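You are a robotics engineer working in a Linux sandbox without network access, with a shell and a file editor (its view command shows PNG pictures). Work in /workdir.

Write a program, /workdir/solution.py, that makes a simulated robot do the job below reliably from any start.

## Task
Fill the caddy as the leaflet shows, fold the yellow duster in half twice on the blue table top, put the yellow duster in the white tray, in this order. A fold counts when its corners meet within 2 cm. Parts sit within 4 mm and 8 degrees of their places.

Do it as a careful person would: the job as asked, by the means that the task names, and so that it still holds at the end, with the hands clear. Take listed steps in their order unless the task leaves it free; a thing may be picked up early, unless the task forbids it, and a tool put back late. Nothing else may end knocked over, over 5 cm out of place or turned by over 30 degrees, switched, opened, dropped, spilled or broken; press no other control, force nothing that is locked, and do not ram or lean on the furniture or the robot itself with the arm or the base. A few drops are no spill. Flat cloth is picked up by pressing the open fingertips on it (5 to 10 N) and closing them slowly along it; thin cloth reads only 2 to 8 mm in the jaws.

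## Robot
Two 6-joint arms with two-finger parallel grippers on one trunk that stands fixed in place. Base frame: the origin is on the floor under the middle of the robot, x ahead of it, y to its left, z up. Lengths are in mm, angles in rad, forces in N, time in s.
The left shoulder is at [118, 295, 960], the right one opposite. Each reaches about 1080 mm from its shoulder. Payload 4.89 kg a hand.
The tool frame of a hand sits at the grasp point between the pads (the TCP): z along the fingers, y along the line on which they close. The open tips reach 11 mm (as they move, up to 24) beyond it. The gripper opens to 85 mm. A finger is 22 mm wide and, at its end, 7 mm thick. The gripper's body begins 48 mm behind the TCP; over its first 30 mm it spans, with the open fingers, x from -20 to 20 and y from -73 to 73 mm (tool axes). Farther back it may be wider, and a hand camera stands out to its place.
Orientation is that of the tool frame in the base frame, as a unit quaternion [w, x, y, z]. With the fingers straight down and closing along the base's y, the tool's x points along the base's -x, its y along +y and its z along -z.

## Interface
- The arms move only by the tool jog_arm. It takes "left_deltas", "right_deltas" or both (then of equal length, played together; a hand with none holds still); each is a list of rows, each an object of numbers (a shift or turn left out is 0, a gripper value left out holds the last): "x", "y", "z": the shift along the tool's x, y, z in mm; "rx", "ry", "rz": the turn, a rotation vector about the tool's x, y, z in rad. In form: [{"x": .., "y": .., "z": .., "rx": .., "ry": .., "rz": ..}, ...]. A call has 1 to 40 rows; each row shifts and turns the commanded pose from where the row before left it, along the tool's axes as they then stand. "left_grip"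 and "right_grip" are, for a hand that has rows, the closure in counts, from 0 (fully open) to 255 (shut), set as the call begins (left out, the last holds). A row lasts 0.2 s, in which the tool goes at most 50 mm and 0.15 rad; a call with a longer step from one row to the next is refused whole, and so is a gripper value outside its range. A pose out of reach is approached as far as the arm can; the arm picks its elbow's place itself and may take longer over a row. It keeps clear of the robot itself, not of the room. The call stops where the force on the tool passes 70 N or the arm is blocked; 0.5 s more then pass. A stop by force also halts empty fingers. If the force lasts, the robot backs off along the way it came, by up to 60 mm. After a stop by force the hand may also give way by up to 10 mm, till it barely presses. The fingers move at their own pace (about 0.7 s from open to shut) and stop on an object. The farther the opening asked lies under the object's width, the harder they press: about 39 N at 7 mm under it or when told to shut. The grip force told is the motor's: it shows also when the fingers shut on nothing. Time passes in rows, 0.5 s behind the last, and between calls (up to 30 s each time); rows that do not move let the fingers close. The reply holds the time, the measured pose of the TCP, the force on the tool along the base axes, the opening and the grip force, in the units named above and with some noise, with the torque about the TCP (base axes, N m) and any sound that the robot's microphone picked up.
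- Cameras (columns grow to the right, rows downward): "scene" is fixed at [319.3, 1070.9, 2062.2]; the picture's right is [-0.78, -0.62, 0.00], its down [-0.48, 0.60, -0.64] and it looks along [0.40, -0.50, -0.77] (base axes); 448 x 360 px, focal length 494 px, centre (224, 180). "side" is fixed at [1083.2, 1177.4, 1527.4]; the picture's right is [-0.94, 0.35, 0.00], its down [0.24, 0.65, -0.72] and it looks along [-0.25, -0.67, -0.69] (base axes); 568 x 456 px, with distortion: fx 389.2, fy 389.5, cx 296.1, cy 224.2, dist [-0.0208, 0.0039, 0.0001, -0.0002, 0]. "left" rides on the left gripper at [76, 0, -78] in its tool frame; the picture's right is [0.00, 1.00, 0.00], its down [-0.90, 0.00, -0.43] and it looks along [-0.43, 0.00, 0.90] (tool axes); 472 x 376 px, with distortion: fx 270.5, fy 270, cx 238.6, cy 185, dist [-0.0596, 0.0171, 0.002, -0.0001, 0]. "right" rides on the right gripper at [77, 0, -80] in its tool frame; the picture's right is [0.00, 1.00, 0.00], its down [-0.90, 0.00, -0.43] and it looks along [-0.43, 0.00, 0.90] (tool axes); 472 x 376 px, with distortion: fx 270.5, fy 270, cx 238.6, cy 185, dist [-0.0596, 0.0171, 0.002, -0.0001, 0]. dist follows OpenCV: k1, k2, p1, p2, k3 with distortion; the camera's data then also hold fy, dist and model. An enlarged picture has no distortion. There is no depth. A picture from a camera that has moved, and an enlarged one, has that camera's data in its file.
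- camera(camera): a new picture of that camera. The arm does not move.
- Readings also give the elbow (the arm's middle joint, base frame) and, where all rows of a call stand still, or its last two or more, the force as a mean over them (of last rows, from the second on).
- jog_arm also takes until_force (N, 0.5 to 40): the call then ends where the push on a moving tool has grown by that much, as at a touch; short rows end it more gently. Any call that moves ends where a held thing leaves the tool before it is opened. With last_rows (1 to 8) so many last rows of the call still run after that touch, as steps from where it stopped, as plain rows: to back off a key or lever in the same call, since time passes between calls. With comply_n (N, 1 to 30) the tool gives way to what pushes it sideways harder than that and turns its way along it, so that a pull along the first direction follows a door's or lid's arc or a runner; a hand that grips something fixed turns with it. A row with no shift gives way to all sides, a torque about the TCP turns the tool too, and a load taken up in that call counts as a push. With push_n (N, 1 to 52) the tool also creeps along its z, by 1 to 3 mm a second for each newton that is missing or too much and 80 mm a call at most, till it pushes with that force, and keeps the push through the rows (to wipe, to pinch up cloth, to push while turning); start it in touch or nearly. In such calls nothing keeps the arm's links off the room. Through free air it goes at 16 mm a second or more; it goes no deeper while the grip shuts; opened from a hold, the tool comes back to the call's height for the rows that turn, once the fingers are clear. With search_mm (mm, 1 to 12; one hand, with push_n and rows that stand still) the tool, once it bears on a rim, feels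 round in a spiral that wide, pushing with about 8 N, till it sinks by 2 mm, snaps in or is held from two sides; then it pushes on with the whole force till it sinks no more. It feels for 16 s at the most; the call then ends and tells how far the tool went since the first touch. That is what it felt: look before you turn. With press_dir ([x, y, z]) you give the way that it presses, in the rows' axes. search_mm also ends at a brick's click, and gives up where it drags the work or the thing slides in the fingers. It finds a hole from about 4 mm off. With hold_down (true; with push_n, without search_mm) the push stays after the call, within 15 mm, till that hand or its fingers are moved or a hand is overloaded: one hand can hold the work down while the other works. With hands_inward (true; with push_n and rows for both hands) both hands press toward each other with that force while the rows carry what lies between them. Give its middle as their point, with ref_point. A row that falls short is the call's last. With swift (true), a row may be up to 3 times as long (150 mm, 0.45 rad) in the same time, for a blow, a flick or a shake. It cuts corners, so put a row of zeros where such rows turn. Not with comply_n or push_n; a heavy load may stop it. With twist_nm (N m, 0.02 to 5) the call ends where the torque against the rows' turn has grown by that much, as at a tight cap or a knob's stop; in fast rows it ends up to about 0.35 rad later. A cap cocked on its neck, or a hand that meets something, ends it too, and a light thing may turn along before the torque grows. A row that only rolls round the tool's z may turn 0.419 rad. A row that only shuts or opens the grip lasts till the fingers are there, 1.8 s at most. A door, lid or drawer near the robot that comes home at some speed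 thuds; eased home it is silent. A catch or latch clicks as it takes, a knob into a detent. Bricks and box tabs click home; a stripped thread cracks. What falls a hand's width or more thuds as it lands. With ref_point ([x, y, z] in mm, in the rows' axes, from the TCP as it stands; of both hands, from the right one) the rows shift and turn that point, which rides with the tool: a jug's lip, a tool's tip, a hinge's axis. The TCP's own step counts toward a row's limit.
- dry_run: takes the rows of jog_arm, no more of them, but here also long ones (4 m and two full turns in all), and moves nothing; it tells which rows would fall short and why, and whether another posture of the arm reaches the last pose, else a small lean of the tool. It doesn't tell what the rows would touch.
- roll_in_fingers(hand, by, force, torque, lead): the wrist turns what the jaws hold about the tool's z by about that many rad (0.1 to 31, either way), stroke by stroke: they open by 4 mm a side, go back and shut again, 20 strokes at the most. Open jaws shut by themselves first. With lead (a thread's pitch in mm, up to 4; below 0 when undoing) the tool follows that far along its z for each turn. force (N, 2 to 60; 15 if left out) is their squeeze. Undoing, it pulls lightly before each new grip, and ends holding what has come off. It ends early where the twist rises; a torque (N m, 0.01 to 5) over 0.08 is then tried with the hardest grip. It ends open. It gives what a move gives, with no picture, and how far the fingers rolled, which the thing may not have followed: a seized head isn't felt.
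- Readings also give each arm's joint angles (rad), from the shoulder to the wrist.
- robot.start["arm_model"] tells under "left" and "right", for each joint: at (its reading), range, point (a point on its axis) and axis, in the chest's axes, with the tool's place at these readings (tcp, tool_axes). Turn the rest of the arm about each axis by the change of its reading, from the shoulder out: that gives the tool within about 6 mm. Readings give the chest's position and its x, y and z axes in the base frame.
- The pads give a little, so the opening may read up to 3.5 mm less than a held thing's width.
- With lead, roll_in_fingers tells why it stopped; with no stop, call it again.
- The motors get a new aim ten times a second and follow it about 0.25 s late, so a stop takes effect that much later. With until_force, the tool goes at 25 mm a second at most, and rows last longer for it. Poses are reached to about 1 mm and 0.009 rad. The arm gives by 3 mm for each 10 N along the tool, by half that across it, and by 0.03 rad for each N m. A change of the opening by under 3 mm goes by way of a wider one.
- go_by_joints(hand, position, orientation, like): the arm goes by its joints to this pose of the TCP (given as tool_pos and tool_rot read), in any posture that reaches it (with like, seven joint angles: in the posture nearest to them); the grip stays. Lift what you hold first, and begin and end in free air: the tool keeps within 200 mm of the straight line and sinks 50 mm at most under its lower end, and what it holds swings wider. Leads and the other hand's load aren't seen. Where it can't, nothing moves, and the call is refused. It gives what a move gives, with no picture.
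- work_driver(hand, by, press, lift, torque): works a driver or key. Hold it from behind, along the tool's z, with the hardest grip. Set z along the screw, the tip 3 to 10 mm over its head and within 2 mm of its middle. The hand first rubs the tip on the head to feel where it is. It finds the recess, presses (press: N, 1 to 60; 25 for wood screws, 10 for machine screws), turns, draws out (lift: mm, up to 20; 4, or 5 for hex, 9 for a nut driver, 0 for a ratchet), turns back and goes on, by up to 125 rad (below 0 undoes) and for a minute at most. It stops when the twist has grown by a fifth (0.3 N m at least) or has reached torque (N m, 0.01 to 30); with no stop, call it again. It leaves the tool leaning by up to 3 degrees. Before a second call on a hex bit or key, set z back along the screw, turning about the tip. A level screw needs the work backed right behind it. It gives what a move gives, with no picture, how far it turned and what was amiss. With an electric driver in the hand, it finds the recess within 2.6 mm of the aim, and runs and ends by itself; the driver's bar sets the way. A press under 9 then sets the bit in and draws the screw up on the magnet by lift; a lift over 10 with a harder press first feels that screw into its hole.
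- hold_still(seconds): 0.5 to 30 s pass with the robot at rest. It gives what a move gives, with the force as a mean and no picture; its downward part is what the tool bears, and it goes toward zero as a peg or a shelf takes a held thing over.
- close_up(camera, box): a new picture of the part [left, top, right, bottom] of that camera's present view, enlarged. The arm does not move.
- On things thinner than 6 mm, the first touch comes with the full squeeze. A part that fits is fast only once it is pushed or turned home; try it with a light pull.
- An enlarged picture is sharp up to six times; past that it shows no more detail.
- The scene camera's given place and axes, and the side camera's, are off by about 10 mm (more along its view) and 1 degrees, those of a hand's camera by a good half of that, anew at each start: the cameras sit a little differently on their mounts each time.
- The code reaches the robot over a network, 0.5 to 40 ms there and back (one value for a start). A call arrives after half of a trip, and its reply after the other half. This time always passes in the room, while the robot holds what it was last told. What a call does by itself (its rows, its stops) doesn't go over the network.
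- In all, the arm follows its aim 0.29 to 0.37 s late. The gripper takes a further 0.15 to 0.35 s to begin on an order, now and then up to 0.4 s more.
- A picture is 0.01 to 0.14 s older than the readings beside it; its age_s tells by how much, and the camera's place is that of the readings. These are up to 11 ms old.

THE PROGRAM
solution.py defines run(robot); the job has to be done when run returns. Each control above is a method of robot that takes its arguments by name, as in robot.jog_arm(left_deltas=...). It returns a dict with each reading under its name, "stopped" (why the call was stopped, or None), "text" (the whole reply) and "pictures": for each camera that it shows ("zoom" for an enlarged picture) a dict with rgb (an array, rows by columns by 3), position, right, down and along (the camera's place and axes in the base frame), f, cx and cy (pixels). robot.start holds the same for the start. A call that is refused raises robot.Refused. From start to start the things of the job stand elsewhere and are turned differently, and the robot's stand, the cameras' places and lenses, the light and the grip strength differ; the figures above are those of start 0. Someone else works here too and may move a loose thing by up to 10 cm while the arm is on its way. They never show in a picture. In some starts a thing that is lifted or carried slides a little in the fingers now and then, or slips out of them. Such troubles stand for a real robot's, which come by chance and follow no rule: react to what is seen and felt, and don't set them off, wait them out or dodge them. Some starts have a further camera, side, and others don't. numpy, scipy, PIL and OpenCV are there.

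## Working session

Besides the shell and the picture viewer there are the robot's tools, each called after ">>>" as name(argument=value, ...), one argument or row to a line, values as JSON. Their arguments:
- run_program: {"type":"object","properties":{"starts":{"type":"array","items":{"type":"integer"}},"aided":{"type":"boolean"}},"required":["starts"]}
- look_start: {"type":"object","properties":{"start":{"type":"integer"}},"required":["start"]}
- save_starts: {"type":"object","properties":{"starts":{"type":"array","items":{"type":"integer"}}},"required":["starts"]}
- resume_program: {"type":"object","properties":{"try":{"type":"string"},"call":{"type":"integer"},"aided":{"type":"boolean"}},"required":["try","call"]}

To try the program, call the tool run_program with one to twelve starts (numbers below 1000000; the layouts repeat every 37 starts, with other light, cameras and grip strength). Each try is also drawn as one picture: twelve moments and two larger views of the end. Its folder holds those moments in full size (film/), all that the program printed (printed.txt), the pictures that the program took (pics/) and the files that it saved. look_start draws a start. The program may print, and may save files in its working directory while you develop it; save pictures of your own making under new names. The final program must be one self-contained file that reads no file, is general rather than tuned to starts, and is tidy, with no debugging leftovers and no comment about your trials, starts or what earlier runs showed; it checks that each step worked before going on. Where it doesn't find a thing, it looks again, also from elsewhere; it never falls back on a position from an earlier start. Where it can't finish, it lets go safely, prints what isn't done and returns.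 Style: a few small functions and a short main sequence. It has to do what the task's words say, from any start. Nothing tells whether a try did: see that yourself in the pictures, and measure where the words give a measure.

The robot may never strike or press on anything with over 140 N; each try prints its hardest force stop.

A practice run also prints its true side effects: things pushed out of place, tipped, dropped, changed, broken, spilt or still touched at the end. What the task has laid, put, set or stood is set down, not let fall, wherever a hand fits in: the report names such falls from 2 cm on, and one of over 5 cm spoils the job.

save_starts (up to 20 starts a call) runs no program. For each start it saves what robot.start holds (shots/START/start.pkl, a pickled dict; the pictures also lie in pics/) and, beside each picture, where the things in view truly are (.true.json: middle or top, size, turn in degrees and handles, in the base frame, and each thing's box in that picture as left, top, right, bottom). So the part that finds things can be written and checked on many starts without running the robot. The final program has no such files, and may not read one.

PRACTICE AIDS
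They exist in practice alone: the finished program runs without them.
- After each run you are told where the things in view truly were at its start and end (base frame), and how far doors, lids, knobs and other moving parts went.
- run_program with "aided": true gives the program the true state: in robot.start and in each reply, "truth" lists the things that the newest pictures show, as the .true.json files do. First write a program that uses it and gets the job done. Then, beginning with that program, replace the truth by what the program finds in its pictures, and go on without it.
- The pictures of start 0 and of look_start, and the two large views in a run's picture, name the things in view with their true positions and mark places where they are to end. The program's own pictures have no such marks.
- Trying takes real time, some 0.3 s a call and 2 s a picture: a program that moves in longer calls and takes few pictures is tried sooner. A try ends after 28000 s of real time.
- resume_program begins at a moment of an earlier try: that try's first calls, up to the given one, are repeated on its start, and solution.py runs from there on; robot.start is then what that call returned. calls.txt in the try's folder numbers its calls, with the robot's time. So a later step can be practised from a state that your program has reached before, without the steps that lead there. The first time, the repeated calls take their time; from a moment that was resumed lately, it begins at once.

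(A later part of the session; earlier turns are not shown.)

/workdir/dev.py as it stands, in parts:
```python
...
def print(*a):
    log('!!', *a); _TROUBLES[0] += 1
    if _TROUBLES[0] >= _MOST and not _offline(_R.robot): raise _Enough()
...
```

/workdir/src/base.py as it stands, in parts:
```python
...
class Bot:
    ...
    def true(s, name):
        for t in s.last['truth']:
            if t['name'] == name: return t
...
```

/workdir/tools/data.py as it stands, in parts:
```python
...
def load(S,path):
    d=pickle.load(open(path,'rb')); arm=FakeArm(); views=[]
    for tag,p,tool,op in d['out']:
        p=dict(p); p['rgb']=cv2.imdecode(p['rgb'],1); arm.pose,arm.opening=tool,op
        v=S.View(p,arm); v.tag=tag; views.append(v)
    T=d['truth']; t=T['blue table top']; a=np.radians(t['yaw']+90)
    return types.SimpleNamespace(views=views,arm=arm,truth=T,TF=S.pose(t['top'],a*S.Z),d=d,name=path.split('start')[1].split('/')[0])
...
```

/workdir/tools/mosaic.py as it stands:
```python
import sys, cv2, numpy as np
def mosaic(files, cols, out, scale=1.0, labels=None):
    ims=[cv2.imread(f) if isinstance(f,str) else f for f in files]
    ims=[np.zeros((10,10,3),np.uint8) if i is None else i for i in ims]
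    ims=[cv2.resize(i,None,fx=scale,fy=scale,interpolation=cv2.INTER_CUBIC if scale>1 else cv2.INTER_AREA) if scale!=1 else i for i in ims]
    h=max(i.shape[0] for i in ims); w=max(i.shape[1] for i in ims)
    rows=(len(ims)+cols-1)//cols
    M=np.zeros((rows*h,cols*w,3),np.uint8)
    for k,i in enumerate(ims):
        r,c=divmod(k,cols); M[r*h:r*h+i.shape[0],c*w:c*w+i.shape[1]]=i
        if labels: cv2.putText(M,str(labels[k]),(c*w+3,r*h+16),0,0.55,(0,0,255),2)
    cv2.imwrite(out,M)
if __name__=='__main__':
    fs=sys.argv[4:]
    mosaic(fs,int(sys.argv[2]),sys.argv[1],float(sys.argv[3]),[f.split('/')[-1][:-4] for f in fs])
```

```bash
cd /workdir; cat src/30_view.py src/50_room.py; cat keep/90_duster_old.py
```

```text
# ---------------------------------------------------------------- pictures

CAMERA_AT = np.array([76.5, 0, -79])
CLEAR_SIGHT = unit([-0.23, 0, 1])


TABLE_TINT = np.array([0.81, 1, 1.21])

# Ranges of hue in degrees, of saturation and of brightness
COLOURS = {
    "table": (195, 228, 0.17, 0.5, 35, 999), "wood": (27, 52, 0.25, 0.7, 70, 999), "yellow": (33, 64, 0.66, 1, 45, 999),
    "blue": (208, 245, 0.5, 1, 25, 999), "red": (-12, 12, 0.55, 1, 45, 999), "black": (-60, 300, 0, 1, 0, 52),
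    "white": (-60, 300, 0, 0.2, 85, 999), "pink": (-55, -4, 0.28, 1, 40, 999), "orange": (6, 27, 0.5, 1, 40, 999),
    "brass": (26, 110, 0.12, 1, 15, 999), "bristle": (8, 65, 0.45, 1, 15, 999), "brown": (0, 34, 0.2, 1, 0, 999),
}


class View:
    """A picture without distortion, with the pose of its camera."""

    def __init__(self, picture, arm=None, in_the_way=()):
        rgb, self.f, self.centre = picture["rgb"], picture["f"], np.array([picture["cx"], picture["cy"]])
        if "dist" in picture:
            lens = lambda fy: np.array([[self.f, 0, self.centre[0]], [0, fy, self.centre[1]], [0, 0, 1]])
            rgb = cv2.undistort(rgb, lens(picture["fy"]), np.array(picture["dist"], float), None, lens(self.f))
        self.rgb, self.size, self.arm = rgb.astype(np.float32), np.array(rgb.shape[1::-1]), arm
        self.told = frame(np.array(picture["position"]), np.array(picture["right"]), np.array(picture["along"]))
        self.clear, self.balance = np.ones(rgb.shape[:2], np.float32), None
        for ball in in_the_way:
            if local(self.camera, ball)[2] > 0:
                self.clear[self.outline(ball[None], 100 / self.pixel_size(ball))] = 0
        if arm:
            for finger in finger_points(arm.opening):
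                for piece in (finger[:, 2] > -28, (finger[:, 2] < -20) & (finger[:, 2] > -45)):
                    self.clear[self.outline(carry(arm.pose, finger[piece]), self.f / 40)] = 0
        self.sort_colours()

    def sort_colours(self):
        """Take out the colour cast, as the blue table shows it, and mark the pixels of each colour."""
        rgb = cv2.GaussianBlur(self.rgb, (0, 0), 0.7)
        owner = self.arm or self
        if owner.balance is None:
            tints = rgb[(rgb[..., 1] > 60) & (self.clear > 0)]
            tints = tints[np.argsort(tints[:, 2] / (tints[:, 0] + 1))][int(0.92 * len(tints)):]
            owner.balance = TABLE_TINT / np.median(tints / tints[:, 1:2], axis=0)
        hsv = cv2.cvtColor(rgb * owner.balance.astype(np.float32), cv2.COLOR_RGB2HSV)
        hsv[..., 0] = (hsv[..., 0] + 60) % 360 - 60
        self.shows = {name: cv2.inRange(hsv, np.float32(r[::2]), np.float32(r[1::2])) > 0 for name, r in COLOURS.items()}

    @property
    def camera(self):
        return self.told @ self.arm.mount_error if self.arm else self.told

    def project(self, points):
        lens = np.array([[self.f, 0, self.centre[0], 0], [0, self.f, self.centre[1], 0], [0, 0, 1, 0]])
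        matrix = np.float32(lens @ np.linalg.inv(self.camera))
        p = matrix[:, :3] @ np.float32(points).reshape(-1, 3).T + matrix[:, 3:]
        return (p[:2] / np.maximum(p[2], 1e-3)).T.reshape(np.shape(points)[:-1] + (2,))

    def on_plane(self, pixels, height):
        """Where the pixels' rays meet the level plane at this height."""
        rays = np.insert((pixels - self.centre) / self.f, 2, 1, axis=-1) @ self.camera[:3, :3].T
        return at(self.camera) + rays * (height - at(self.camera)[2]) / rays[..., 2:]

    def pixel_size(self, point):
        return norm(point - at(self.camera)) / self.f

    def outline(self, points, margin=0):
        """The pixels within the points' convex outline, grown by a margin in pixels."""
        mask = np.zeros(self.rgb.shape[:2], np.uint8)
        hull = cv2.convexHull(np.clip(self.project(points), -9999, 9999).round().astype(np.int32))
        cv2.fillConvexPoly(mask, hull, 1)
        return cv2.distanceTransform(1 - mask, cv2.DIST_L2, 3) <= margin

    def without(self, solids):
        """The same picture, with the outlines of these solids left out."""
        view = copy.copy(self)
        for corners in solids:
            view.clear = view.clear * ~self.outline(corners, 1)
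        return view


def sample(image, pixels):
    """The image's values at fractional pixels; zero outside of it."""
    flat = np.clip(pixels, -9, 9999).reshape(-1, 2).astype(np.float32)
    padded = np.resize(flat, (len(flat) // 1024 + 1, 1024, 2))
    values = cv2.remap(np.asarray(image, np.float32), padded, None, cv2.INTER_LINEAR)
    return values.reshape((-1,) + image.shape[2:])[:len(flat)].reshape(pixels.shape[:-1] + image.shape[2:])


def snap(arm, target=None, width=None):
    """A picture from the hand camera; with a target, enlarged to about this width round it."""
    arm.readings.update(arm.robot.hold_still(seconds=0.5))
    if target is None:
        return View(arm.robot.camera(camera=arm.name)["pictures"][arm.name], arm)
    lens = arm.lens
    camera = arm.pose @ arm.camera_in_tool @ arm.mount_error
    p, size = local(camera, target), np.array(lens["rgb"].shape[1::-1])
    middle = np.array([lens["cx"], lens["cy"]]) + lens["f"] * p[:2] / p[2]
    half = size * np.clip(lens["f"] * width / p[2] / size[1], 1 / 6, 1) / 2
    middle = np.clip(middle, half, size - half)
    box = np.clip(np.r_[middle - half, middle + half], 0, np.r_[size, size])
    return View(arm.robot.close_up(camera=arm.name, box=box.tolist())["pictures"]["zoom"], arm)


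def sight_pose(eye, target, yaw):
    """The tool pose that has the camera at eye and the target clear of the fingers in its picture."""
    upright = frame(np.zeros(3), -heading(np.float64(yaw)), -Z)
    now, wanted = upright[:3, :3] @ CLEAR_SIGHT, unit(target - eye)
    swing = unit(np.cross(now, wanted)) * np.arccos(np.clip(now @ wanted, -1, 1))
    return pose(eye, swing) @ upright @ pose(-CAMERA_AT)


# ---------------------------------------------------------------- the table and the big things on it

TABLE_HEIGHT = 740
TABLE_HALF, BOARD_HALF, TRAY_HALF = np.array([305, 595]), np.array([150, 110]), np.array([110, 110])
BOARD_HEIGHT, TRAY_HEIGHT = 9, 22


class Chart:
    """Square cells on a level rectangle round a pose."""

    def __init__(self, T, half, cell):
        self.pose, self.cell, self.count = T, cell, np.ceil(np.divide(half, cell)).astype(int)
        self.shape = tuple(2 * self.count + 1)
        self.own = grid(*(cell * np.arange(-n, n + 1) for n in self.count), [0]).reshape(self.shape + (3,))
        self.points = carry(T, self.own)

    def read(self, image, points):
        return sample(image, (local(self.pose, points)[..., :2] / self.cell + self.count)[..., ::-1])

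    def share(self, views, image_of):
        """For each cell, the mean of the views' images there, and the number of views that see it."""
        total = seen = 0
        for view in views:
            pixels = view.project(self.points)
            total, seen = total + sample(image_of(view) * view.clear, pixels), seen + sample(view.clear, pixels)
        return total / np.maximum(seen, 0.01), seen

    def best_match(self, evidence, pattern, radius, yaws):
        """The pose at which a pattern, a function of points in its own frame, agrees best with the evidence."""
        patch = Chart(np.eye(4), (radius, radius), self.cell).own
        found = []
        for yaw in yaws:
            kernel = pattern(local(pose(turn=yaw * Z), patch)).astype(np.float32)
            match = cv2.filter2D(np.float32(evidence), -1, kernel / np.abs(kernel).sum(), borderType=cv2.BORDER_CONSTANT)
            found.append((match.max(), yaw, np.unravel_index(match.argmax(), match.shape)))
        quality, yaw, cell = max(found)
        return self.pose @ pose(self.own[cell], yaw * Z), quality


def outside(points, half):
    """How far points lie outside of a rectangle round the origin; negative inside."""
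    return np.max(np.abs(points[..., :2]) - half, axis=-1)


def find_rectangle(views, colour, half, chart):
    """The pose of a rectangle of this colour on the chart, and how well it matches."""
    def pattern(points):
        distance = outside(points, half) / chart.cell
        return np.interp(distance, (-0.5, 0.5, 4, 5), (1, -0.5, -0.5, 0))

    share, _ = chart.share(views, lambda view: view.shows[colour])
    return chart.best_match(share, pattern, norm(half) + 5 * chart.cell, np.radians(np.arange(-90, 90, 2)))


def locate(views, colour, half, chart):
    """The pose of a level rectangle of this colour, fitted to its edges."""
    T, match = find_rectangle(views, colour, half, chart)
    if match < 0.2:
        raise Trouble(f"no {colour} rectangle was found")
    outline = Shape((0, *half, colour), (0.01, *half, colour))
    return fit_edges(outline, facing_away(T), views, (20, 20, 12, 6, 3), (9, 9, 0, 0, 0, 0.03))[0]


def facing_away(T):
    """The same level rectangle, with its x axis pointing away from the robot."""
    return T if axis(T, 0) @ at(T) > 0 else T @ pose(turn=np.pi * Z)


def blobs(mask):
    """The mask's connected pieces, largest first."""
    labels, _ = ndimage.label(mask)
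    return (labels == k + 1 for k in np.argsort(-np.bincount(labels.ravel())[1:]))


def box(T, half, depth):
    """The corners of a box whose top is centred on T."""
    return carry(T, grid([-half[0], half[0]], [-half[1], half[1]], [0, -depth]))


def depth_in(mask):
    """For each cell of the mask, the distance in cells to the nearest cell outside of it."""
    return cv2.distanceTransform(np.uint8(mask), cv2.DIST_L2, 5)


def wide_pieces(mask, radius):
    """What is wider than twice the radius in the mask, with its corners."""
    core = depth_in(mask) > radius
    return ndimage.binary_propagation(core, mask=mask & (depth_in(~core) < 3 * radius))


def duster_pixels(view):
    yellow = ndimage.binary_fill_holes(view.shows["yellow"] & (view.clear > 0))
    return wide_pieces(yellow, 22 / view.pixel_size(view.on_plane(view.centre, TABLE_HEIGHT)))


def find_caddy(view, table):
    """The pose of the caddy's top, told by its dark holes, and how well they match."""
    rims = cKDTree(CADDY.points)

    def pattern(points):
        distance, k = rims.query(points)
        return np.clip(dot(points - CADDY.points[k], CADDY.outward[k]) / 2, -1, 1) * (distance < 7)

    chart = Chart(shifted(table, (BOARD_HEIGHT + CADDY.height) * Z), TABLE_HALF, 2)
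    red, _ = chart.share([view], lambda view: view.rgb[..., 0])
    warm, _ = chart.share([view], lambda view: view.shows["wood"] | view.shows["orange"])
    contrast = (red - ndimage.gaussian_filter(red, 6)) * (ndimage.uniform_filter(warm, 9) > 0.6)
    return chart.best_match(contrast, pattern, 110, np.radians(np.arange(-180, 180, 4)))


class Room:
    """Where the table and the big things on it are."""

    def __init__(self, table):
        self.table, self.chart, self.fine = table, Chart(table, TABLE_HALF + 100, 4), Chart(table, TABLE_HALF + 100, 1.2)
        self.board = self.caddy = self.tray = None
        self.clutter = self.duster = np.zeros(self.chart.shape, bool)

    def on(self, points, *things):
        """Whether the points lie over one of these things."""
        halves = {"table": TABLE_HALF, "board": BOARD_HALF, "caddy": CADDY.half, "tray": TRAY_HALF}
        return np.any([outside(local(getattr(self, name), points), halves[name]) < 0 for name in things], axis=0)

    def ground(self, points):
        """The height of the table, the board or the caddy under the points."""
        heights = np.full(points.shape[:-1], at(self.table)[2])
        for name in ("board", "caddy"):
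            heights[self.on(points, name)] = at(getattr(self, name))[2]
        return heights

    def map_duster(self, views):
        share, seen = self.chart.share(views, duster_pixels)
        self.duster = np.where(seen > 0.5, share > 0.6, self.duster) & self.on(self.chart.points, "table")

    def map_clutter(self, views):
        """Mark all else that hides the table top; the wall behind counts too."""
        points = self.chart.points
        hidden = self.chart.share(views, lambda view: view.shows["table"])[0] < 0.3
        hidden &= self.on(points, "table") | (self.chart.own[..., 0] > 0)
        known = ndimage.binary_dilation(self.on(points, "board", "tray") | self.duster, iterations=4)
        self.clutter = wide_pieces(hidden & ~known, 35 / self.chart.cell)

    def weigh(self, view):
        """Note for each colour how much each pixel speaks for a part of that colour."""
        seen = view.on_plane(grid(*map(np.arange, view.size)).reshape(*view.size, 2).swapaxes(0, 1), at(self.table)[2])
        caddy = view.outline(box(self.caddy, CADDY.half, CADDY.height), 2)
        wood = view.shows["wood"] & (caddy | view.outline(box(self.board, BOARD_HALF, BOARD_HEIGHT), 2))
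        free = (view.clear > 0) & ~(caddy & view.shows["brown"])
        bare = free & (outside(local(self.table, seen), TABLE_HALF) < -10)
        bare &= self.chart.read(self.clutter | self.duster, seen) == 0
        bare &= ~view.outline(box(self.tray, TRAY_HALF, TRAY_HEIGHT), 3)
        bare &= ~ndimage.binary_dilation(duster_pixels(view), iterations=2)
        bare &= np.abs(outside(local(self.board, seen), BOARD_HALF + 4)) > 6 * view.shows["black"] - 1
        against = np.where(view.shows["table"], -1, np.where(wood, -0.5, -0.2)) * bare
        view.evidence = {colour: np.float32(np.where(shows & ~wood, free if colour in ("pink", "blue") else bare, against))
                         for colour, shows in view.shows.items()}
# ---------------------------------------------------------------- the duster

DUSTER = 325


def see_duster(arms, room, sky, near):
    """The duster's outline, from pictures taken above a spot near it."""
    park(arms[1])
    views = [look(arms[0], room.table, near + room.table[:3, :3] @ (x, y, 0), (-50, 0, 370), sky=sky)
             for x, y in ((-90, -100), (90, -100), (90, 100), (-90, 100))]
    chart = Chart(shifted(room.table, near - at(room.table) + 3 * Z), (400, 400), 1.5)
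    total = weight = 0
    for view in views:
        pixels = view.project(chart.points)
        seen = sample(view.clear, pixels) * unit(at(view.camera) - chart.points)[..., 2] ** 30
        total, weight = total + seen * sample(view.shows["yellow"], pixels), weight + seen
    mask = next(blobs(wide_pieces(total > 0.5 * weight, 12 / chart.cell)), None)
    if mask is None:
        raise Trouble("the duster was not found")
    cells = max(cv2.findContours(np.uint8(mask), cv2.RETR_EXTERNAL, cv2.CHAIN_APPROX_NONE)[0], key=len)[:, 0]
    return chart.points[cells[:, 1], cells[:, 0]] - 3 * Z


def area(outline):
    return cv2.contourArea(np.float32(outline[:, :2]))


def four_corners(outline):
    """The outline's points that reach farthest into the corners of the smallest rectangle round it."""
    angle = np.radians(cv2.minAreaRect(np.float32(outline[:, :2]))[2])
    return outline[np.argmax(outline @ heading(angle + np.pi / 4 + np.arange(4) * np.pi / 2).T, axis=0)]


def on_ground(room, points, ridges):
    """Steps with the fingertips on whatever lies under these points."""
    return np.c_[points[..., :2], room.ground(points), ridges]


def effort(arms, steps):
    """How far the hands must stretch for these steps, and how much the arms cross."""
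    steps = np.array(steps)[..., :3]
    crossing = unit(steps[:, 0] - steps[:, -1]) @ unit(arms[-1].shoulder - arms[0].shoulder)
    return sum(strain(arm, steps[:, k]).max() for k, arm in enumerate(arms)) + 8 * max(crossing.max(), 0)


def easiest(arms, sky, ways):
    """The hands' paths for the easiest of these ways, each a list of steps, that they can go; and its number."""
    for k in np.argsort([effort(arms, steps) for steps in ways])[:12]:
        paths = hand_paths(arms, sky, ways[k])
        if paths:
            return paths, k
    raise Trouble("the hands cannot get to the duster")


def laying(lane, side, span, length, splay=0):
    if splay:
        return [in_lane(lane, side, span, x, z) for x, z in ((-length - 30, length + 30), (-length - 30, length - splay), (-length / 2, length / 2.6), (0, 12))]
    return [in_lane(lane, side, span, x, z) for x, z in ((-length - 75, length + 20), (-length - 5, length - 25), (-length / 2, length / 2 - 8), (0, 12))]


def spread(arms, room, sky, grips, span, length, head, tail, force=7, splay=0, stretch=False):
    """Take the duster at two places, lift it, and draw it onto the table."""
    ways = []
    for lane, side in lanes(arms, room, length, head, tail, 75)[:4]:
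        for start in (grips, grips[::-1]):
            down = laying(lane, side, span, length, splay)
            first = in_lane(lane, side, min(span, norm(grips[0, :3] - grips[1, :3]) + 60), -length - 75, length + 50)
            ways.append([start, *blend(start, first, (0, 0.25, 0.6, 1), (80, 0.55 * length, 0.35 * length, 0)), *down])
    paths, k = easiest(arms, sky, ways)
    log('way', k, local(room.table, ways[k][0][:, :3]).round(), local(room.table, ways[k][-1][:, :3]).round(), [np.degrees(np.arccos(-paths[a][:, 2, 2].clip(-1, 1))).round() for a in arms])
    pinch(paths, sky, force); note('pinched')
    follow(paths, slice(1, 5), speed=160); note('lifted')
    if stretch:
        u = level(at(arms[0].pose) - at(arms[1].pose))
        for _ in range(14):
            move({arms[0]: [shifted(arms[0].pose, 10 * u)], arms[1]: [shifted(arms[1].pose, -10 * u)]}, speed=50)
            pull = (arms[1].force - arms[0].force) @ u / 2
            log('  span', norm(np.subtract(*[carry(a.pose, [24 * Z])[0] for a in arms])), pull)
            if pull > 2.5: break
    follow(paths, slice(5, 6), speed=120); note('hung')
    follow(paths, slice(6, None), speed=110); note('laid')
    let_loose(arms)


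def folding(room, corners, targets, inset, short):
    """The steps that take two corners over onto their targets."""
    ahead = level((targets - corners).mean(axis=0))
    inward, inward_end = (level(ends[::-1] - ends) for ends in (corners, targets))
    start = on_ground(room, corners + inset * ahead + 20 * inward, bearing(-inward))
    end = on_ground(room, targets - short * ahead + 20 * inward_end, bearing(-inward_end))
    return [start, *blend(start, end, (0.02, 0.17, 0.35, 0.55, 0.8, 0.96, 1), (25, 75, 112, 115, 75, 28, 12))]


def fold(arms, room, sky, corners, inset=10, short=10):
    """Fold along the long sides; returns the corners that were folded onto."""
    choices = [np.roll(order, k, axis=0) for order in (corners, corners[::-1]) for k in range(4)]
    choices = [c for c in choices if norm(c[0] - c[3]) > 0.75 * DUSTER]
    paths, k = easiest(arms, sky, [folding(room, c[:2], c[:1:-1], inset, short) for c in choices])
    log('fold', local(room.table, choices[k])[:, :2].round().tolist(), [np.degrees(np.arccos(-paths[a][[0, -1], 2, 2].clip(-1, 1))).round() for a in arms])
    pinch(paths, sky); note('pinched')
    follow(paths, speed=100); note('over')
    let_loose(arms)
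    return choices[k][:1:-1]


def fold_single(arm, room, sky, corners, inset=10, short=10):
    choices = [np.roll(corners, k, axis=0) for k in range(4)]
    ways = []
    for c in [c for c in choices if norm(c[0] - c[3]) > 0.75 * DUSTER]:
        steps = np.array(folding(room, c[:2], c[:1:-1], inset, short))
        ways.append(np.c_[steps[..., :3].mean(axis=1), steps[:, 0, 3]][:, None])
    paths, k = easiest([arm], sky, ways)
    pinch(paths, sky); note('pinched')
    follow(paths, speed=100); note('over')
    let_loose([arm])


def slide(arms, room, sky, corners, force=4):
    """Press on the folded strip with both hands and slide it to where both can fold it."""
    sides = sorted(np.diff(corners, axis=0)[:2], key=norm)
    ways = []
    for lane, _ in lanes(arms, room, DUSTER - 15, DUSTER / 4, DUSTER / 4, 0)[:4]:
        for old, new in grid([0, np.pi], [0, np.pi]):
            start = pair(corners.mean(axis=0), bearing(sides[1]) + old, 220)
            end = pair(carry(lane, [(15 - DUSTER / 2, 0, 0)])[0], bearing(axis(lane, 0)) + new, 220)
            ways.append(blend(start, end, np.linspace(0, 1, 6), np.zeros(6)))
    paths, k = easiest(arms, sky, ways)
    log('slide', local(room.table, ways[k][0][:, :3]).round().tolist(), local(room.table, ways[k][-1][:, :3]).round().tolist())
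    touch_down(paths, sky, 20)
    for arm in arms:
        paths[arm] = shifted(paths[arm], (at(arm.pose) - at(paths[arm][0]))[2] * Z)
    follow(paths, speed=50, push_n=force); note('slid')
    let_loose(arms, 20)
    return ways[k][-1][:, :3].mean(axis=0)


def put_in_tray(arms, room, sky, corners, open_corner, inset=22):
    """Take the folded duster by its four corners and lay it in the tray."""
    outward = level(open_corner - corners.mean(axis=0))
    start = on_ground(room, (open_corner - inset * outward)[None], bearing(outward))[0]
    length, ways = DUSTER / np.sqrt(2) - inset, []
    for turn in np.pi / 4 + np.arange(4) * np.pi / 2:
        lane = room.tray @ pose((4 - TRAY_HEIGHT) * Z, turn * Z)
        ridge = start[3] + wrapped(bearing(axis(lane, 0)) - start[3])
        end = DUSTER / np.sqrt(8) - inset
        stops = carry(lane, [(end - length - 25, 0, length + 50), (end - length - 20, 0, length + 5), (end - length + 25, 0, length - 30), (end, 0, 12)])
        up = [start + (0, 0, 40, 0), start + np.r_[-100 * outward + (length + 50) * Z, 0]]
        ways.append(np.r_[[start], up, np.c_[stops, np.full(4, ridge)]][:, None])
    for arm in sorted(arms, key=lambda arm: strain(arm, np.array([start[:3], at(room.tray)])).sum()):
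        try:
            paths, k = easiest([arm], sky, ways)
        except Trouble:
            continue
        if arm is not arms[0]:
            park(arms[0])
        pinch(paths, sky); note('pinched')
        follow(paths, slice(1, 4), speed=130); note('hung')
        follow(paths, slice(4, None), speed=80); note('laid')
        return let_loose([arm], 30)
    raise Trouble("the hands cannot get to the duster")
```

```bash
cd /workdir; cat src/70_plan.py src/75_look.py src/80_caddy.py
```

```text
# ---------------------------------------------------------------- keeping clear, and choosing a grasp

HOVER, WALL_HEIGHT = 70, 2000

# Room beside the part for each finger, room to keep round the fingers, and the cost of making do with that
BERTHS = ((8, 6, 0), (5.5, 3.5, 1.5), (13, 3.5, 2), (4, 2, 4))


class Skyline:
    """How high the table is built up at each spot, with these parts on it."""

    def __init__(self, room, parts):
        self.chart, self.base, self.grown = room.fine, at(room.table)[2], {}
        behind = np.maximum.accumulate(room.clutter)
        piles = [np.minimum(2.5 * room.chart.cell * depth + foot * (depth > 0), top)
                 for depth, foot, top in ((np.cumsum(behind, axis=0), 20, 290), (depth_in(room.duster), 5, 65))]
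        points = self.chart.points
        self.heights = np.float32(np.max([room.chart.read(np.maximum(*piles), points), room.ground(points) - self.base,
                                          TRAY_HEIGHT * room.on(points, "tray")], axis=0))
        self.heights[self.chart.own[..., 0] > TABLE_HALF[0]] = WALL_HEIGHT
        for part in parts:
            if part.pose is not None:
                self.add(part.shape, part.pose)

    def add(self, shape, T):
        points = carry(T, np.r_[shape.skin, shape.edge_table[0]])
        cells = np.round(local(self.chart.pose, points)[:, :2] / self.chart.cell + self.chart.count).astype(int)
        np.maximum.at(self.heights, tuple(np.clip(cells, 0, 2 * self.chart.count).T), points[:, 2] - self.base)

    def top(self, points, margin):
        """The height of the highest thing within the margin round each point."""
        if margin not in self.grown:
            size = 2 * round(margin / self.chart.cell) + 1
            kind = cv2.MORPH_ELLIPSE if margin < 20 else cv2.MORPH_RECT
            self.grown[margin] = cv2.dilate(self.heights, cv2.getStructuringElement(kind, (size, size)))
        return self.base + self.chart.read(self.grown[margin], points)

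    def gap(self, points, margin):
        return np.min(points[..., 2] - self.top(points, margin), axis=-1)

    def hand_gap(self, arm, poses, opening, margin):
        """For each pose, how far the arm could sink before it touches something."""
        return np.min([self.gap(carry(poses, finger_points(opening).reshape(-1, 3)), margin),
                       self.gap(carry(poses, HAND_BODY), 14) - 6, self.gap(arm.links(poses), 50) - 55], axis=0)


def travel(arm, sky, goal, load=None, opening=None, speed=200, low=False):
    """Go up as far as is needed to pass over everything, then across, then down to the goal."""
    start = arm.pose
    lowest = max(0 if low else at(start)[2], at(goal)[2], 0 if load is not None else sky.base + 135)
    for height in lowest + np.arange(0, 300, 12):
        up, over = (arm.within_reach(shifted(T, (height - at(T)[2]) * Z)) for T in (start, goal))
        path = np.r_[[up], arm.between(up, over, 40)]
        gap = sky.hand_gap(arm, path, max(arm.opening, opening or 0), 12).min()
        if gap > 12 and (load is None or sky.gap(carry(path, load), 12).min() > 12):
            return arm.go(up, over, goal, speed=speed, opening=opening)
    raise Trouble("there is no free way")


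def symmetries(shape):
    """The poses that lay the shape on itself."""
    turns = pose(turn=np.outer(np.arange(0, 6.2, np.pi / (12 if shape.round else 1)), Z))
    return turns if shape.ends_differ else np.r_[turns, turns @ pose(shape.height * Z, np.pi * X)]


def grasps(shape):
    """For each pair of sides: the width, tool poses in the shape's frame that hold it there, and their costs."""
    widest = shape.rings[:, :2].max(axis=0)
    top = shape.rings[shape.rings[:, 0] > 0.9 * widest[0], 2].max()
    pad = grid(np.linspace(-10, 10, 7), [0], -np.arange(1.5, 35, 3))
    for side in range(1 if shape.round else 2):
        width, span, along = 2 * widest[1 - side], 3.3 if shape.round else widest[side], (X, Y)[side]
        offsets = np.arange(-4, 5) * (max(span, 10) / 4)
        pitch, offset, height = grid(np.arange(-12, 12) * np.pi / 12, offsets, np.arange(top, 0, -1.5 - top / 25)).T[..., None]
        fingers = np.sin(pitch) * along - np.cos(pitch) * Z
        tips = frame(offset * along + height * Z, np.cross(np.cross(Z, along), fingers), fingers)
        touch = carry(tips, pad)
        touching = (np.abs(touch @ along) < span) & (touch[..., 2] > 0) & (touch[..., 2] < top)
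        count = np.maximum(touching.sum(axis=1), 1)
        centre = np.sum(touch * touching[..., None], axis=1) / count[:, None]
        lopsided = np.abs(touching @ pad[:, 0]) / count + np.abs(centre @ along) / 2
        costs = (8 if shape.round else 20) / count + 0.12 * lopsided + 0.02 * np.abs(centre[:, 2] - top / 2)
        yield width, (tips @ pose(-finger_tip(width) * Z))[count > 4], costs[count > 4]


def posture_costs(arm, sky, poses, width):
    """What it costs the arm to take these poses; infinite where it plainly cannot."""
    costs = np.full(poses.shape[:-2], np.inf)
    steep = poses[..., 2, 2] < -0.48
    T = poses[steep]
    tips = grid([-11, 11], [-width / 2 - 9, width / 2 + 9], [finger_tip(width)])
    can = arm.reaches(T) & arm.reaches(shifted(T, HOVER * Z)) & (sky.gap(carry(T, tips), 0) > 1)
    costs[steep] = np.where(can, 3 * np.arccos(np.minimum(-T[:, 2, 2], 1)) ** 1.5 + 0.25 * np.abs(arm.roll(T)), np.inf)
    return costs


def berth_costs(arm, sky, poses, costs, width):
    """The costs with that of a tight spot added, and how wide to open the hand at each pose."""
    untried, openings, extra = np.isfinite(costs), np.zeros(costs.shape), np.full(costs.shape, np.inf)
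    for room_for_finger, margin, cost in BERTHS:
        opening, fits = width + 2 * room_for_finger, untried.copy()
        fits[untried] = sky.hand_gap(arm, poses[untried], opening, margin) > 1.5
        extra[fits], openings[fits], untried = cost, opening, untried & ~fits
    return costs + extra, openings


def plan_transfer(arm, room, part, goal):
    """The best way to take the part from where it is to the goal in one grasp, or None."""
    start = frame(at(part.pose), Z, axis(part.pose, 2)) if part.shape.round and part.pose[2, 2] < 0.98 else part.pose
    ends, skies, best = [T @ symmetries(part.shape) for T in (start, goal)], [], None
    for T in (start, goal):
        skies.append(Skyline(room, [other for other in PARTS if other is not part]))
        skies[-1].add(part.shape, T)
    for width, holds, costs in grasps(part.shape):
        postures = [posture_costs(arm, sky, end[:, None] @ holds, width) for sky, end in zip(skies, ends)]
        least = costs + postures[0].min(axis=0) + postures[1].min(axis=0)
        for batch in np.array_split(np.argsort(least), len(least) // 15):
            if least[batch[0]] >= (best.cost - 0.5 if best else np.inf):
                break
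            (picking, pick_openings), (placing, place_openings) = (
                berth_costs(arm, sky, end[:, None] @ holds[batch], posture[:, batch], width)
                for sky, end, posture in zip(skies, ends, postures))
            total = costs[batch] + picking.min(axis=0) + placing.min(axis=0)
            k = total.argmin()
            i, j = picking[:, k].argmin(), placing[:, k].argmin()
            if total[k] < (best.cost if best else np.inf):
                best = SimpleNamespace(cost=total[k], width=width, hold=holds[batch[k]], start=ends[0][i], goal=ends[1][j],
                                       pick_opening=pick_openings[i, k], place_opening=place_openings[j, k])
    return best


def free_spots(room, parts, near):
    """Bare, flat spots well away from these parts and all else, the nearest to a point first."""
    sky = Skyline(room, parts)
    spots = Chart(room.table, TABLE_HALF - 70, 15).points.reshape(-1, 3)
    spots[:, 2] = room.ground(spots)
    rim = np.abs(outside(local(room.board, spots), BOARD_HALF))
    spots = spots[(sky.top(spots, 50) < spots[:, 2] + 10) & (rim > 40) & ~room.on(spots, "caddy")]
    return spots[np.argsort(norm(spots - near))]


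# ---------------------------------------------------------------- looking round

def look(arm, table, target, offset, turn=0, width=None, sky=None):
    """A picture of the target from this offset in the table's axes, or from as near to there as the arm gets."""
    eye = target + table[:3, :3] @ offset
    for _ in range(40):
        T = sight_pose(eye, target, bearing(axis(table, 0)) + turn)
        if not arm.reaches(T):
            eye = eye + 15 * level(arm.shoulder - eye)
        elif sky and sky.hand_gap(arm, T, FULLY_OPEN, 12) < 20:
            eye = eye + 12 * Z - 6 * axis(table, 0)
        else:
            break
    opening = None if arm.holds else FULLY_OPEN
    if sky:
        travel(arm, sky, T, opening=opening, speed=240)
    else:
        arm.go(T, opening=opening, speed=240)
    return snap(arm, target if width else None, width)


def park(arm):
    arm.go(frame(np.array([440, 450 * arm.side, 1100]), -X, -Z), speed=240)


def find_table(robot, arms):
    """The table's rough pose from the fixed cameras; if they don't show it, again with the arms drawn back."""
    pictures = robot.start["pictures"]
    names = [name for name in pictures if name not in ("left", "right")]
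    for _ in range(2):
        in_the_way = np.concatenate([arm.links(arm.pose) for arm in arms])
        views = [View(pictures[name], in_the_way=in_the_way) for name in names]
        table, match = find_rectangle(views, "table", TABLE_HALF + 20, Chart(pose((600, 0, TABLE_HEIGHT)), (1300, 1500), 20))
        if match > 0.2:
            return facing_away(table)
        for arm in arms:
            park(arm)
        pictures = {name: robot.camera(camera=name)["pictures"][name] for name in names}
    raise Trouble("the blue table was not found")


def best_caddy(views, table):
    finds = [find_caddy(view, table) for view in views if view.shows["wood"].mean() > 0.04]
    return max(finds, key=lambda find: find[1], default=(table, 0))


def overview(arm, table):
    """Pictures of the whole table from high up, and the pose of the caddy in them."""
    views = []
    for x, ys in ((-150, (-390, -130, 130, 390)), (-50, (260, 0, -260))):
        views += [look(arm, table, carry(table, [(x, y, 0)])[0], (-130, 0, 470)) for y in ys]
        caddy, match = best_caddy(views[-len(ys):], table)
        if match > 22:
            return views, caddy
    raise Trouble("the caddy was not found")


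def explore(arm, table):
    """Calibrate the hand's camera on the caddy's holes, and find the big things on the table."""
    views, caddy = overview(arm, table)
    stands = (((-30, 110, 270), -1.3), ((-10, 0, 290), 0), ((-30, -110, 270), 1.3), ((-150, 0, 250), 0))
    near = [look(arm, caddy, at(caddy), offset, turn, 190) for offset, turn in stands]
    views += [look(arm, caddy, carry(caddy, [(-40, y, 0)])[0], (-30, 0, 300)) for y in (-130, 130)]
    caddy, edges = fit_edges(CADDY, caddy, near + views, (12, 12, 9, 9, 6, 6, 4, 3, 2, 1.5, 1.5), (30, 30, 30, 0, 0, 0.1), calibrate=True)
    if fit_edges(CADDY, caddy, near, (1.5,), np.zeros(6))[1] < 0.5:
        raise Trouble("the camera could not be calibrated on the caddy")
    table = shifted(table, (at(caddy)[2] - CADDY.height - BOARD_HEIGHT - at(table)[2]) * Z)
    room = Room(locate(views, "table", TABLE_HALF, Chart(table, TABLE_HALF + 200, 10)))
    room.caddy = caddy
    room.board = locate(views, "wood", BOARD_HALF, Chart(shifted(room.table, BOARD_HEIGHT * Z), TABLE_HALF, 6))
    room.tray = locate(views, "white", TRAY_HALF, Chart(shifted(room.table, TRAY_HEIGHT * Z), TABLE_HALF, 6))
    room.map_duster(views)
    room.map_clutter(views)
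    return room


def track_caddy(room, views, start):
    """Fit the caddy anew, from this pose, to the rims that the parts leave in sight; they move along with it."""
    placed = [part for part in PARTS if part.placed]
    views = [view.without([carry(hole_of(start, part), part.shape.corners.clip([-99, -99, CADDY.depth], None))
                           for part in placed]) for view in views]
    caddy, edges = fit_edges(CADDY, start, views, (6, 4, 3, 2, 1.5, 1.5), (3, 3, 0, 0, 0, 0.01))
    if edges > 0.45 and norm(carry(caddy, CADDY.points) - carry(room.caddy, CADDY.points)).max() > 1.5:
        room.caddy = caddy
        for part in placed:
            part.pose = hole_of(caddy, part)
    return edges > 0.45


def survey(arm, room, whole_table=False):
    """Look over the board and its surroundings, or over the whole table, and find the parts that are still loose."""
    middle = 0 if whole_table else local(room.table, at(room.board))[1] - 40
    front = [(-200, y, -110) for y in np.arange(-450, 451, 180) if whole_table or abs(y) < 300]
    back = [(-100 + 60 * whole_table, y, -10) for y in np.arange(420, -421, -210) if whole_table or abs(y) < 300]
    sky = Skyline(room, PARTS)
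    views = [look(arm, room.table, carry(room.table, [(x, middle + y, 0)])[0], (lean, 0, 320), sky=sky)
             for x, y, lean in front + back]
    if not track_caddy(room, views, room.caddy):
        track_caddy(room, views, best_caddy(views, room.table)[0])
    room.map_duster(views)
    for view in views:
        room.weigh(view)
    for part in sorted(PARTS, key=lambda part: (not part.placed, PLAINEST_FIRST.index(part.shape.colours[0]))):
        if not part.placed:
            fits = search(room, part, views)
            part.leads = [T for score, _, T in fits[:3] if score > 0.14]
            part.pose = part.leads[0] if part.leads else None
        for view in views if part.pose is not None else ():
            explain(view, part)


def close_look(arm, room, part, offset):
    """An enlarged picture of the part, without the parts that stand in front of it."""
    middle = middle_of(part)
    view = look(arm, room.table, middle, offset, width=55 + 0.7 * part.shape.height, sky=Skyline(room, PARTS))
    nearer = lambda other: norm((middle_of(other) - at(view.camera))[:2]) < norm((middle - at(view.camera))[:2])
    view = view.without([carry(other.pose, other.shape.corners) for other in PARTS if other.placed and nearer(other)])
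    room.weigh(view)
    return view


def inspect(arm, room, part):
    """Follow the part's leads till enlarged pictures show it, and fit its pose to them; returns the pictures."""
    for part.pose in part.leads:
        views = []
        for offset in ((-90, 70, 220), (10, -70, 230), (-100, -50, 210)):
            views.append(close_look(arm, room, part, offset))
            if len(views) > 1:
                spots = middle_of(part) + grid(range(-15, 16, 3), range(-15, 16, 3), [0])
                poses = [part.pose, *likely_poses(room, part.shape, views, spots)]
                _, edges, T = best_fit(room, part.shape, views, poses, 12)
                if edges > 0.5:
                    part.pose, part.leads = T, [T]
                    return views
    part.pose, part.leads = None, []
    raise Trouble(f"the {part.name} was not found")


# ---------------------------------------------------------------- filling the caddy

def pick(arm, room, part, plan, views):
    """Look once more from just above the part, then take it."""
    travel(arm, Skyline(room, PARTS), shifted(plan.start @ plan.hold, HOVER * Z), opening=plan.pick_opening)
    view = snap(arm, middle_of(part), 40 + part.shape.height)
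    seen, edges = fit_edges(part.shape, plan.start, [view], (3, 2, 1.5), (2, 2, 0, 0, 0, 0.05))
    if edges < 0.35 or norm(at(seen) - at(plan.start)) > 3:
        raise Trouble(f"the {part.name} has moved")
    target = fit_edges(part.shape, plan.start, views + [view], (2, 1.5), FLAT)[0] @ plan.hold
    arm.settle_at(shifted(target, HOVER * Z))
    if arm.go(target, until_force=6) and at(arm.pose)[2] > at(target)[2] + 2:
        raise Trouble(f"the fingers met something on their way to the {part.name}")
    arm.settle_at(target)
    part.pose = None
    arm.grip(0)
    if abs(arm.opening + 1.5 - plan.width) > 4:
        raise Trouble(f"the fingers did not close on the {part.name}")


def seen_hold(arm, part, hold):
    """The tool's pose on the held part: as it was, unless the hand's camera clearly shows that the part has slid."""
    tool, pads = arm.pose, pose(10 * Z)
    held = tool @ np.linalg.inv(hold)
    view = snap(arm, middle_of(part, held), 25 + part.shape.height)
    fits = []
    for drop, turn in grid([0, 4, 8, 12], [0, -0.12, 0.12]):
        slid = shifted(tool, -drop * Z) @ pads @ pose(turn=turn * Y) @ np.linalg.inv(hold @ pads)
        T, edges = fit_edges(part.shape, slid, [view], (3, 2, 1.5, 1, 1), (3, 0.3, 3, 0, 0.1, 0), tool[:3, :3])
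        step = step_between(held @ hold @ pads, T @ hold @ pads)
        slide = norm(step[:3]) + 40 * norm(step[3:])
        fits.append((edges - 0.015 * slide + 0.05 * (slide < 5), edges, slide, T))
    _, edges, slide, T = max(fits, key=lambda fit: fit[0])
    return np.linalg.inv(T) @ tool if edges > 0.4 and slide > 8 else hold


def lower(arm, target):
    """Lower the hand gently to the target and a little beyond, till something bears."""
    arm.go(shifted(target, -8 * Z), speed=12, until_force=4)


def release(arm, part, plan):
    arm.grip(plan.place_opening)
    part.pose, part.leads = plan.goal, [plan.goal]
    arm.go(shifted(arm.pose, HOVER * Z), speed=100)


def carry_to(arm, room, part, plan, height):
    """Bring the held part to this height above its goal."""
    load = carry(np.linalg.inv(plan.hold), part.shape.skin[:400])
    travel(arm, Skyline(room, PARTS), shifted(plan.goal @ plan.hold, height * Z), load)
    plan.hold = seen_hold(arm, part, plan.hold)


def insert(arm, room, part, plan):
    """Put the held part in its hole, feeling for the hole where the part bears on its rim."""
    goal_on_caddy = np.linalg.inv(room.caddy) @ plan.goal
    for _ in range(3):
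        carry_to(arm, room, part, plan, CADDY.depth + 22)
        held = carry(arm.pose @ np.linalg.inv(plan.hold), part.shape.corners)
        track_caddy(room, [snap(arm).without([held])], room.caddy)
        plan.goal = room.caddy @ goal_on_caddy
        target = plan.goal @ plan.hold
        arm.settle_at(shifted(target, (CADDY.depth + 5) * Z))
        lower(arm, target)
        if 9 < at(arm.pose)[2] - at(target)[2] < CADDY.depth + 8:
            arm.grip(None, push_n=8, search_mm=3, press_dir=(-arm.pose[2, :3]).tolist())
        if at(arm.pose)[2] - at(target)[2] < 9:
            return release(arm, part, plan)
        arm.go(shifted(arm.pose, 20 * Z), speed=100)
    raise Trouble(f"the {part.name} does not go into its hole")


def in_its_hole(room, part):
    hole = hole_of(room.caddy, part)
    upright = abs(part.pose[2, 2]) > 0.99 and (part.pose[2, 2] > 0 or not part.shape.ends_differ)
    return upright and norm(middle_of(part) - middle_of(part, hole)) < 4


def seen_seated(arm, room, part):
    """Whether the part is seen from two sides to sit in its hole."""
    views = [close_look(arm, room, part, (-100, side, 210)) for side in (-80, 80)]
    part.pose, edges = fit_edges(part.shape, part.pose, views, (5, 3, 2, 1.5), (2, 2, 1, 0.02, 0.02, 0.02), ground=room.ground)
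    track_caddy(room, [view.without([carry(part.pose, part.shape.corners)]) for view in views], room.caddy)
    return edges > 0.5 and in_its_hole(room, part)


def put_aside(arm, room, part, views, away_from):
    """Stand the part on a free spot, or else lay it there with its top toward the robot; false if neither can be done."""
    spots = free_spots(room, [other for other in PARTS if other is not part], at(part.pose))
    spots = spots[norm(spots - away_from) > 110][:40:13]
    ways = [shifted(room.table, -at(room.table)) @ pose(turn=tilt * Y) @ pose(turn=turn * Z)
            for tilt, turn in grid([0, -np.pi / 2], [0] if part.shape.round else [0, np.pi / 2])]
    plans = (plan_transfer(arm, room, part, goal) for way in ways for goal in laid_down(room, part.shape, spots, way)[0])
    plan = next(filter(None, plans), None)
    if plan:
        pick(arm, room, part, plan, views)
        carry_to(arm, room, part, plan, 22)
        lower(arm, plan.goal @ plan.hold)
        release(arm, part, plan)
    return plan is not None


def make_room(arm, room, part):
    """Move the loose part that stands nearest to this one out of the way; false if none is near or can be taken."""
    distance = lambda other: norm(middle_of(other) - middle_of(part))
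    loose = [other for other in PARTS if other is not part and not other.placed and other.leads]
    return any(put_aside(arm, room, other, inspect(arm, room, other), middle_of(part))
               for other in sorted(loose, key=distance) if distance(other) < 90)


def advance(arm, room, part):
    """Put the part in its hole or, where that takes more than one grasp, get one step nearer to it."""
    views = inspect(arm, room, part)
    part.placed = in_its_hole(room, part)
    if part.placed:
        return
    plan = plan_transfer(arm, room, part, hole_of(room.caddy, part))
    if not plan or (plan.cost > 9 and part.pose[2, 2] < 0.7):
        if put_aside(arm, room, part, views, at(room.caddy)):
            return
    if plan:
        pick(arm, room, part, plan, views)
        insert(arm, room, part, plan)
        part.placed = seen_seated(arm, room, part)
    elif not make_room(arm, room, part):
        raise Trouble(f"the {part.name} cannot be got at")


def let_go(arm, room):
    """Put what the hand still holds on a free spot, and raise the hand."""
    if arm.holds:
        arm.go(shifted(arm.pose, 30 * Z), speed=100)
        spot = free_spots(room, PARTS, at(arm.pose))[0]
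        travel(arm, Skyline(room, PARTS), shifted(arm.pose, spot + 130 * Z - at(arm.pose)), grid([-30, 30], [-30, 30], [90]))
        arm.go(shifted(arm.pose, -130 * Z), speed=25, until_force=4)
    arm.grip(arm.opening + 10)
    arm.go(shifted(arm.pose, 60 * Z), speed=100)


def fill_caddy(arm, room):
    survey(arm, room)
    for part in PARTS:
        misses = 0
        for _ in range(8):
            try:
                advance(arm, room, part)
            except Trouble as trouble:
                print(trouble)
                misses += not part.leads
                let_go(arm, room)
                survey(arm, room, whole_table=misses % 2 == 0 and misses > 0)
            if part.placed:
                part.pose = hole_of(room.caddy, part)
                break
        else:
            print(f"the {part.name} is not in the caddy")
```

```bash
cd /workdir; ls runs; ls runs/024*/ runs/024*/pics | head -60; python3 - <<'E'
import json,glob
for f in glob.glob('shots/15/pics/*.true.json')[:1]:
    d=json.load(open(f))
    print({k:v for k,v in d.items() if k!='things'})
    for t in d['things']:
        if 'duster' in t['name'] or 'tray' in t['name']: print(t)
E
cat tools/pics.py; cat tools/calls.py; cat tools/lg.sh
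```

```text
002_start1
004_start0
005_start13
006_start14
006_start3
006_start34
007_start2
007_start20
007_start22
007_start28
007_start6
008_start20
009_start20
010_start20
011_start34
012_start34
013_start37
013_start42
013_start43
013_start45
013_start46
013_start49
013_start54
013_start58
013_start60
013_start63
013_start69
013_start70
014_start71
014_start75
014_start76
014_start78
014_start84
014_start89
015_start71
015_start75
015_start78
015_start89
016_start71
017_start71
017_start75
017_start77
017_start78
017_start79
017_start80
017_start81
017_start83
018_start114
018_start117
018_start120
018_start123
018_start128
018_start134
018_start139
018_start146
019_start151
019_start154
019_start163
019_start165
019_start168
019_start170
019_start174
019_start176
019_start191
019_start213
020_start15
020_start28
021_start15
021_start17
021_start20
021_start22
021_start52
021_start54
021_start57
021_start59
021_start89
021_start91
021_start94
021_start96
022_start52
023_start52
024_start52
runs/024_start52/:
calls.txt
film
film.png
log.txt
pics
printed.txt
rec.pkl
solution.py

runs/024_start52/pics:
091_zoom.json
091_zoom.png
092_scene.json
092_scene.png
097_left.json
097_left.png
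107_zoom.json
107_zoom.png
108_zoom.json
108_zoom.png
{'time_s': 0.0}
{'name': 'yellow duster', 'centre': [723.0, 195.0, 758.0], 'corners': [[654.0, 284.0, 741.0], [605.0, 154.0, 753.0], [810.0, 153.0, 763.0], [800.0, 255.0, 760.0]], 'top_z': 797.0, 'own_corners': [[765.0, 220.0, 741.0], [810.0, 153.0, 763.0], [641.0, 191.0, 741.0], [654.0, 284.0, 741.0]], 'lies_open': 0.23, 'box': [335, 196, 394, 245]}
{'name': 'white tray inside', 'top': [815.0, -98.0, 744.0], 'size': [212.0, 212.0], 'yaw': -80.0}
{'name': 'white tray', 'centre': [815.0, -98.0, 751.0], 'size': [220.0, 220.0, 22.0], 'yaw': -80.0, 'tilt': 0, 'foot_top_z': [740.0, 762.0], 'box': [349, 131, 428, 187]}
"""pics.py cols scale start:call ... : pictures of the given calls of the newest try at each start"""
import sys; sys.path.insert(0,'/workdir/tools')
from replay import *
F=[];L=[];C={}
for a in sys.argv[3:]:
    n,c=a.split(':'); d=trydir(int(n)) if '_' not in n else '/workdir/runs/'+n.replace('_','_start')
    R=C.setdefault(d,None) or records(d); C[d]=R
    lo,hi=(list(map(int,c.split('-')))*2)[:2]
    ks=[k for k in range(lo,min(hi+1,len(R))) if R[k][2].get('pictures')] or [max(k for k in range(lo+1) if R[k][2].get('pictures'))]
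    for k in ks:
        for p in R[k][2]['pictures'].values(): F.append(p['file']); L.append(f'{n}:{k}')
mosaic(F,int(sys.argv[1]),'/workdir/view/a.png',float(sys.argv[2]),L)
"""calls.py start a b : readings of calls a..b in the table frame"""
import sys; sys.path.insert(0,'/workdir/tools')
from cases import *
from data import *
S=build(); use(S,globals()); np.set_printoptions(suppress=True,precision=1,linewidth=220)
def table_of(R):
    for n,k,r in R:
        for t in r.get('truth') or []:
            if t['name']=='blue table top': return facing_away(pose(t['top'],np.radians(t['yaw']+90)*Z))
if __name__=='__main__':
  n=sys.argv[1]; d=trydir(int(n)) if '_' not in n else '/workdir/runs/'+n.replace('_','_start')
  R=records(d); T=table_of(R)
  for k in range(int(sys.argv[2]),int(sys.argv[3])+1):
    name,kw,r=R[k]
    if 'left_tool_pos' not in r or name in('camera','close_up'): continue
    s=''
    for a in ('left','right'):
        if a+'_deltas' in kw or name!='jog_arm':
            P=pose(r[a+'_tool_pos'],Rotation.from_quat(np.roll(r[a+'_tool_rot'],-1)).as_rotvec()); w=r[a+'_grip_width']
            s+=' %s tip%s w%.1f g%.0f F%s'%(a[0],local(T,carry(P,[finger_tip(w)*Z])[0]),w,r[a+'_gripper_force'],np.array(r[a+'_ft_force']))
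    print(k,'%.1f'%r['time_s'],{q.replace('_deltas',''):v for q,v in kw.items() if q!='press_dir'},s,(r.get('stopped') or '')[:25])
#!/bin/bash
# lg.sh dir : cloth lines of a log
grep -v "inspect\|seated\|lowered\|hold \|plan \|caddy\|room\|survey\|sank" $1/log.txt | sed 's/array//g; s/  */ /g' | tr -d '\n' | sed 's/\( *[0-9]* #[0-9]*\)/\n\1/g'; echo
```

```bash
cd /workdir; cat runs/024_start52/log.txt; ls runs/021_start52/pics | tr '\n' ' '; python3 tools/mosaic.py view/a.png 3 1.0 runs/024_start52/pics/107_zoom.png runs/024_start52/pics/108_zoom.png runs/024_start52/pics/097_left.png $(ls runs/021_start52/pics/*zoom.png | tail -6)
```

```text
  132 #0 variant 0
  132 #1 layout 15
  143 #5 flat w 85.0 40.6 [[35,-205,18],[-284,-193,1],[-277,136,1],[57,122,11]] 0.99
  143 #5 fold [[-268,120,0],[-275,-177,0]] [[32,106,7],[12,-186,7]] [7,6,2,11,22,20,13,0] [7,6,2,11,7,16,15,23]
  162 #12 pinched w 0.0 8.1 [[29,-220,15],[-277,-192,4],[-266,133,0],[55,109,11]] 0.97
  162 #14 !! missed
  167 #17 loose w 40.2 40.0 [[26,-218,17],[-290,-197,1],[-281,132,2],[52,112,11]] 0.99
  167 #17 end, cpu 1.65
000_left.json 000_left.png 000_right.json 000_right.png 000_scene.json 000_scene.png 000_side.json 000_side.png 003_scene.json 003_scene.png 027_left.json 027_left.png 043_zoom.json 043_zoom.png 044_zoom.json 044_zoom.png 050_zoom.json 050_zoom.png 051_zoom.json 051_zoom.png 055_zoom.json 055_zoom.png 056_zoom.json 056_zoom.png 061_left.json 061_left.png 076_zoom.json 076_zoom.png 077_zoom.json 077_zoom.png 082_zoom.json 082_zoom.png 083_zoom.json 083_zoom.png 088_zoom.json 088_zoom.png 089_zoom.json 089_zoom.png 
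```

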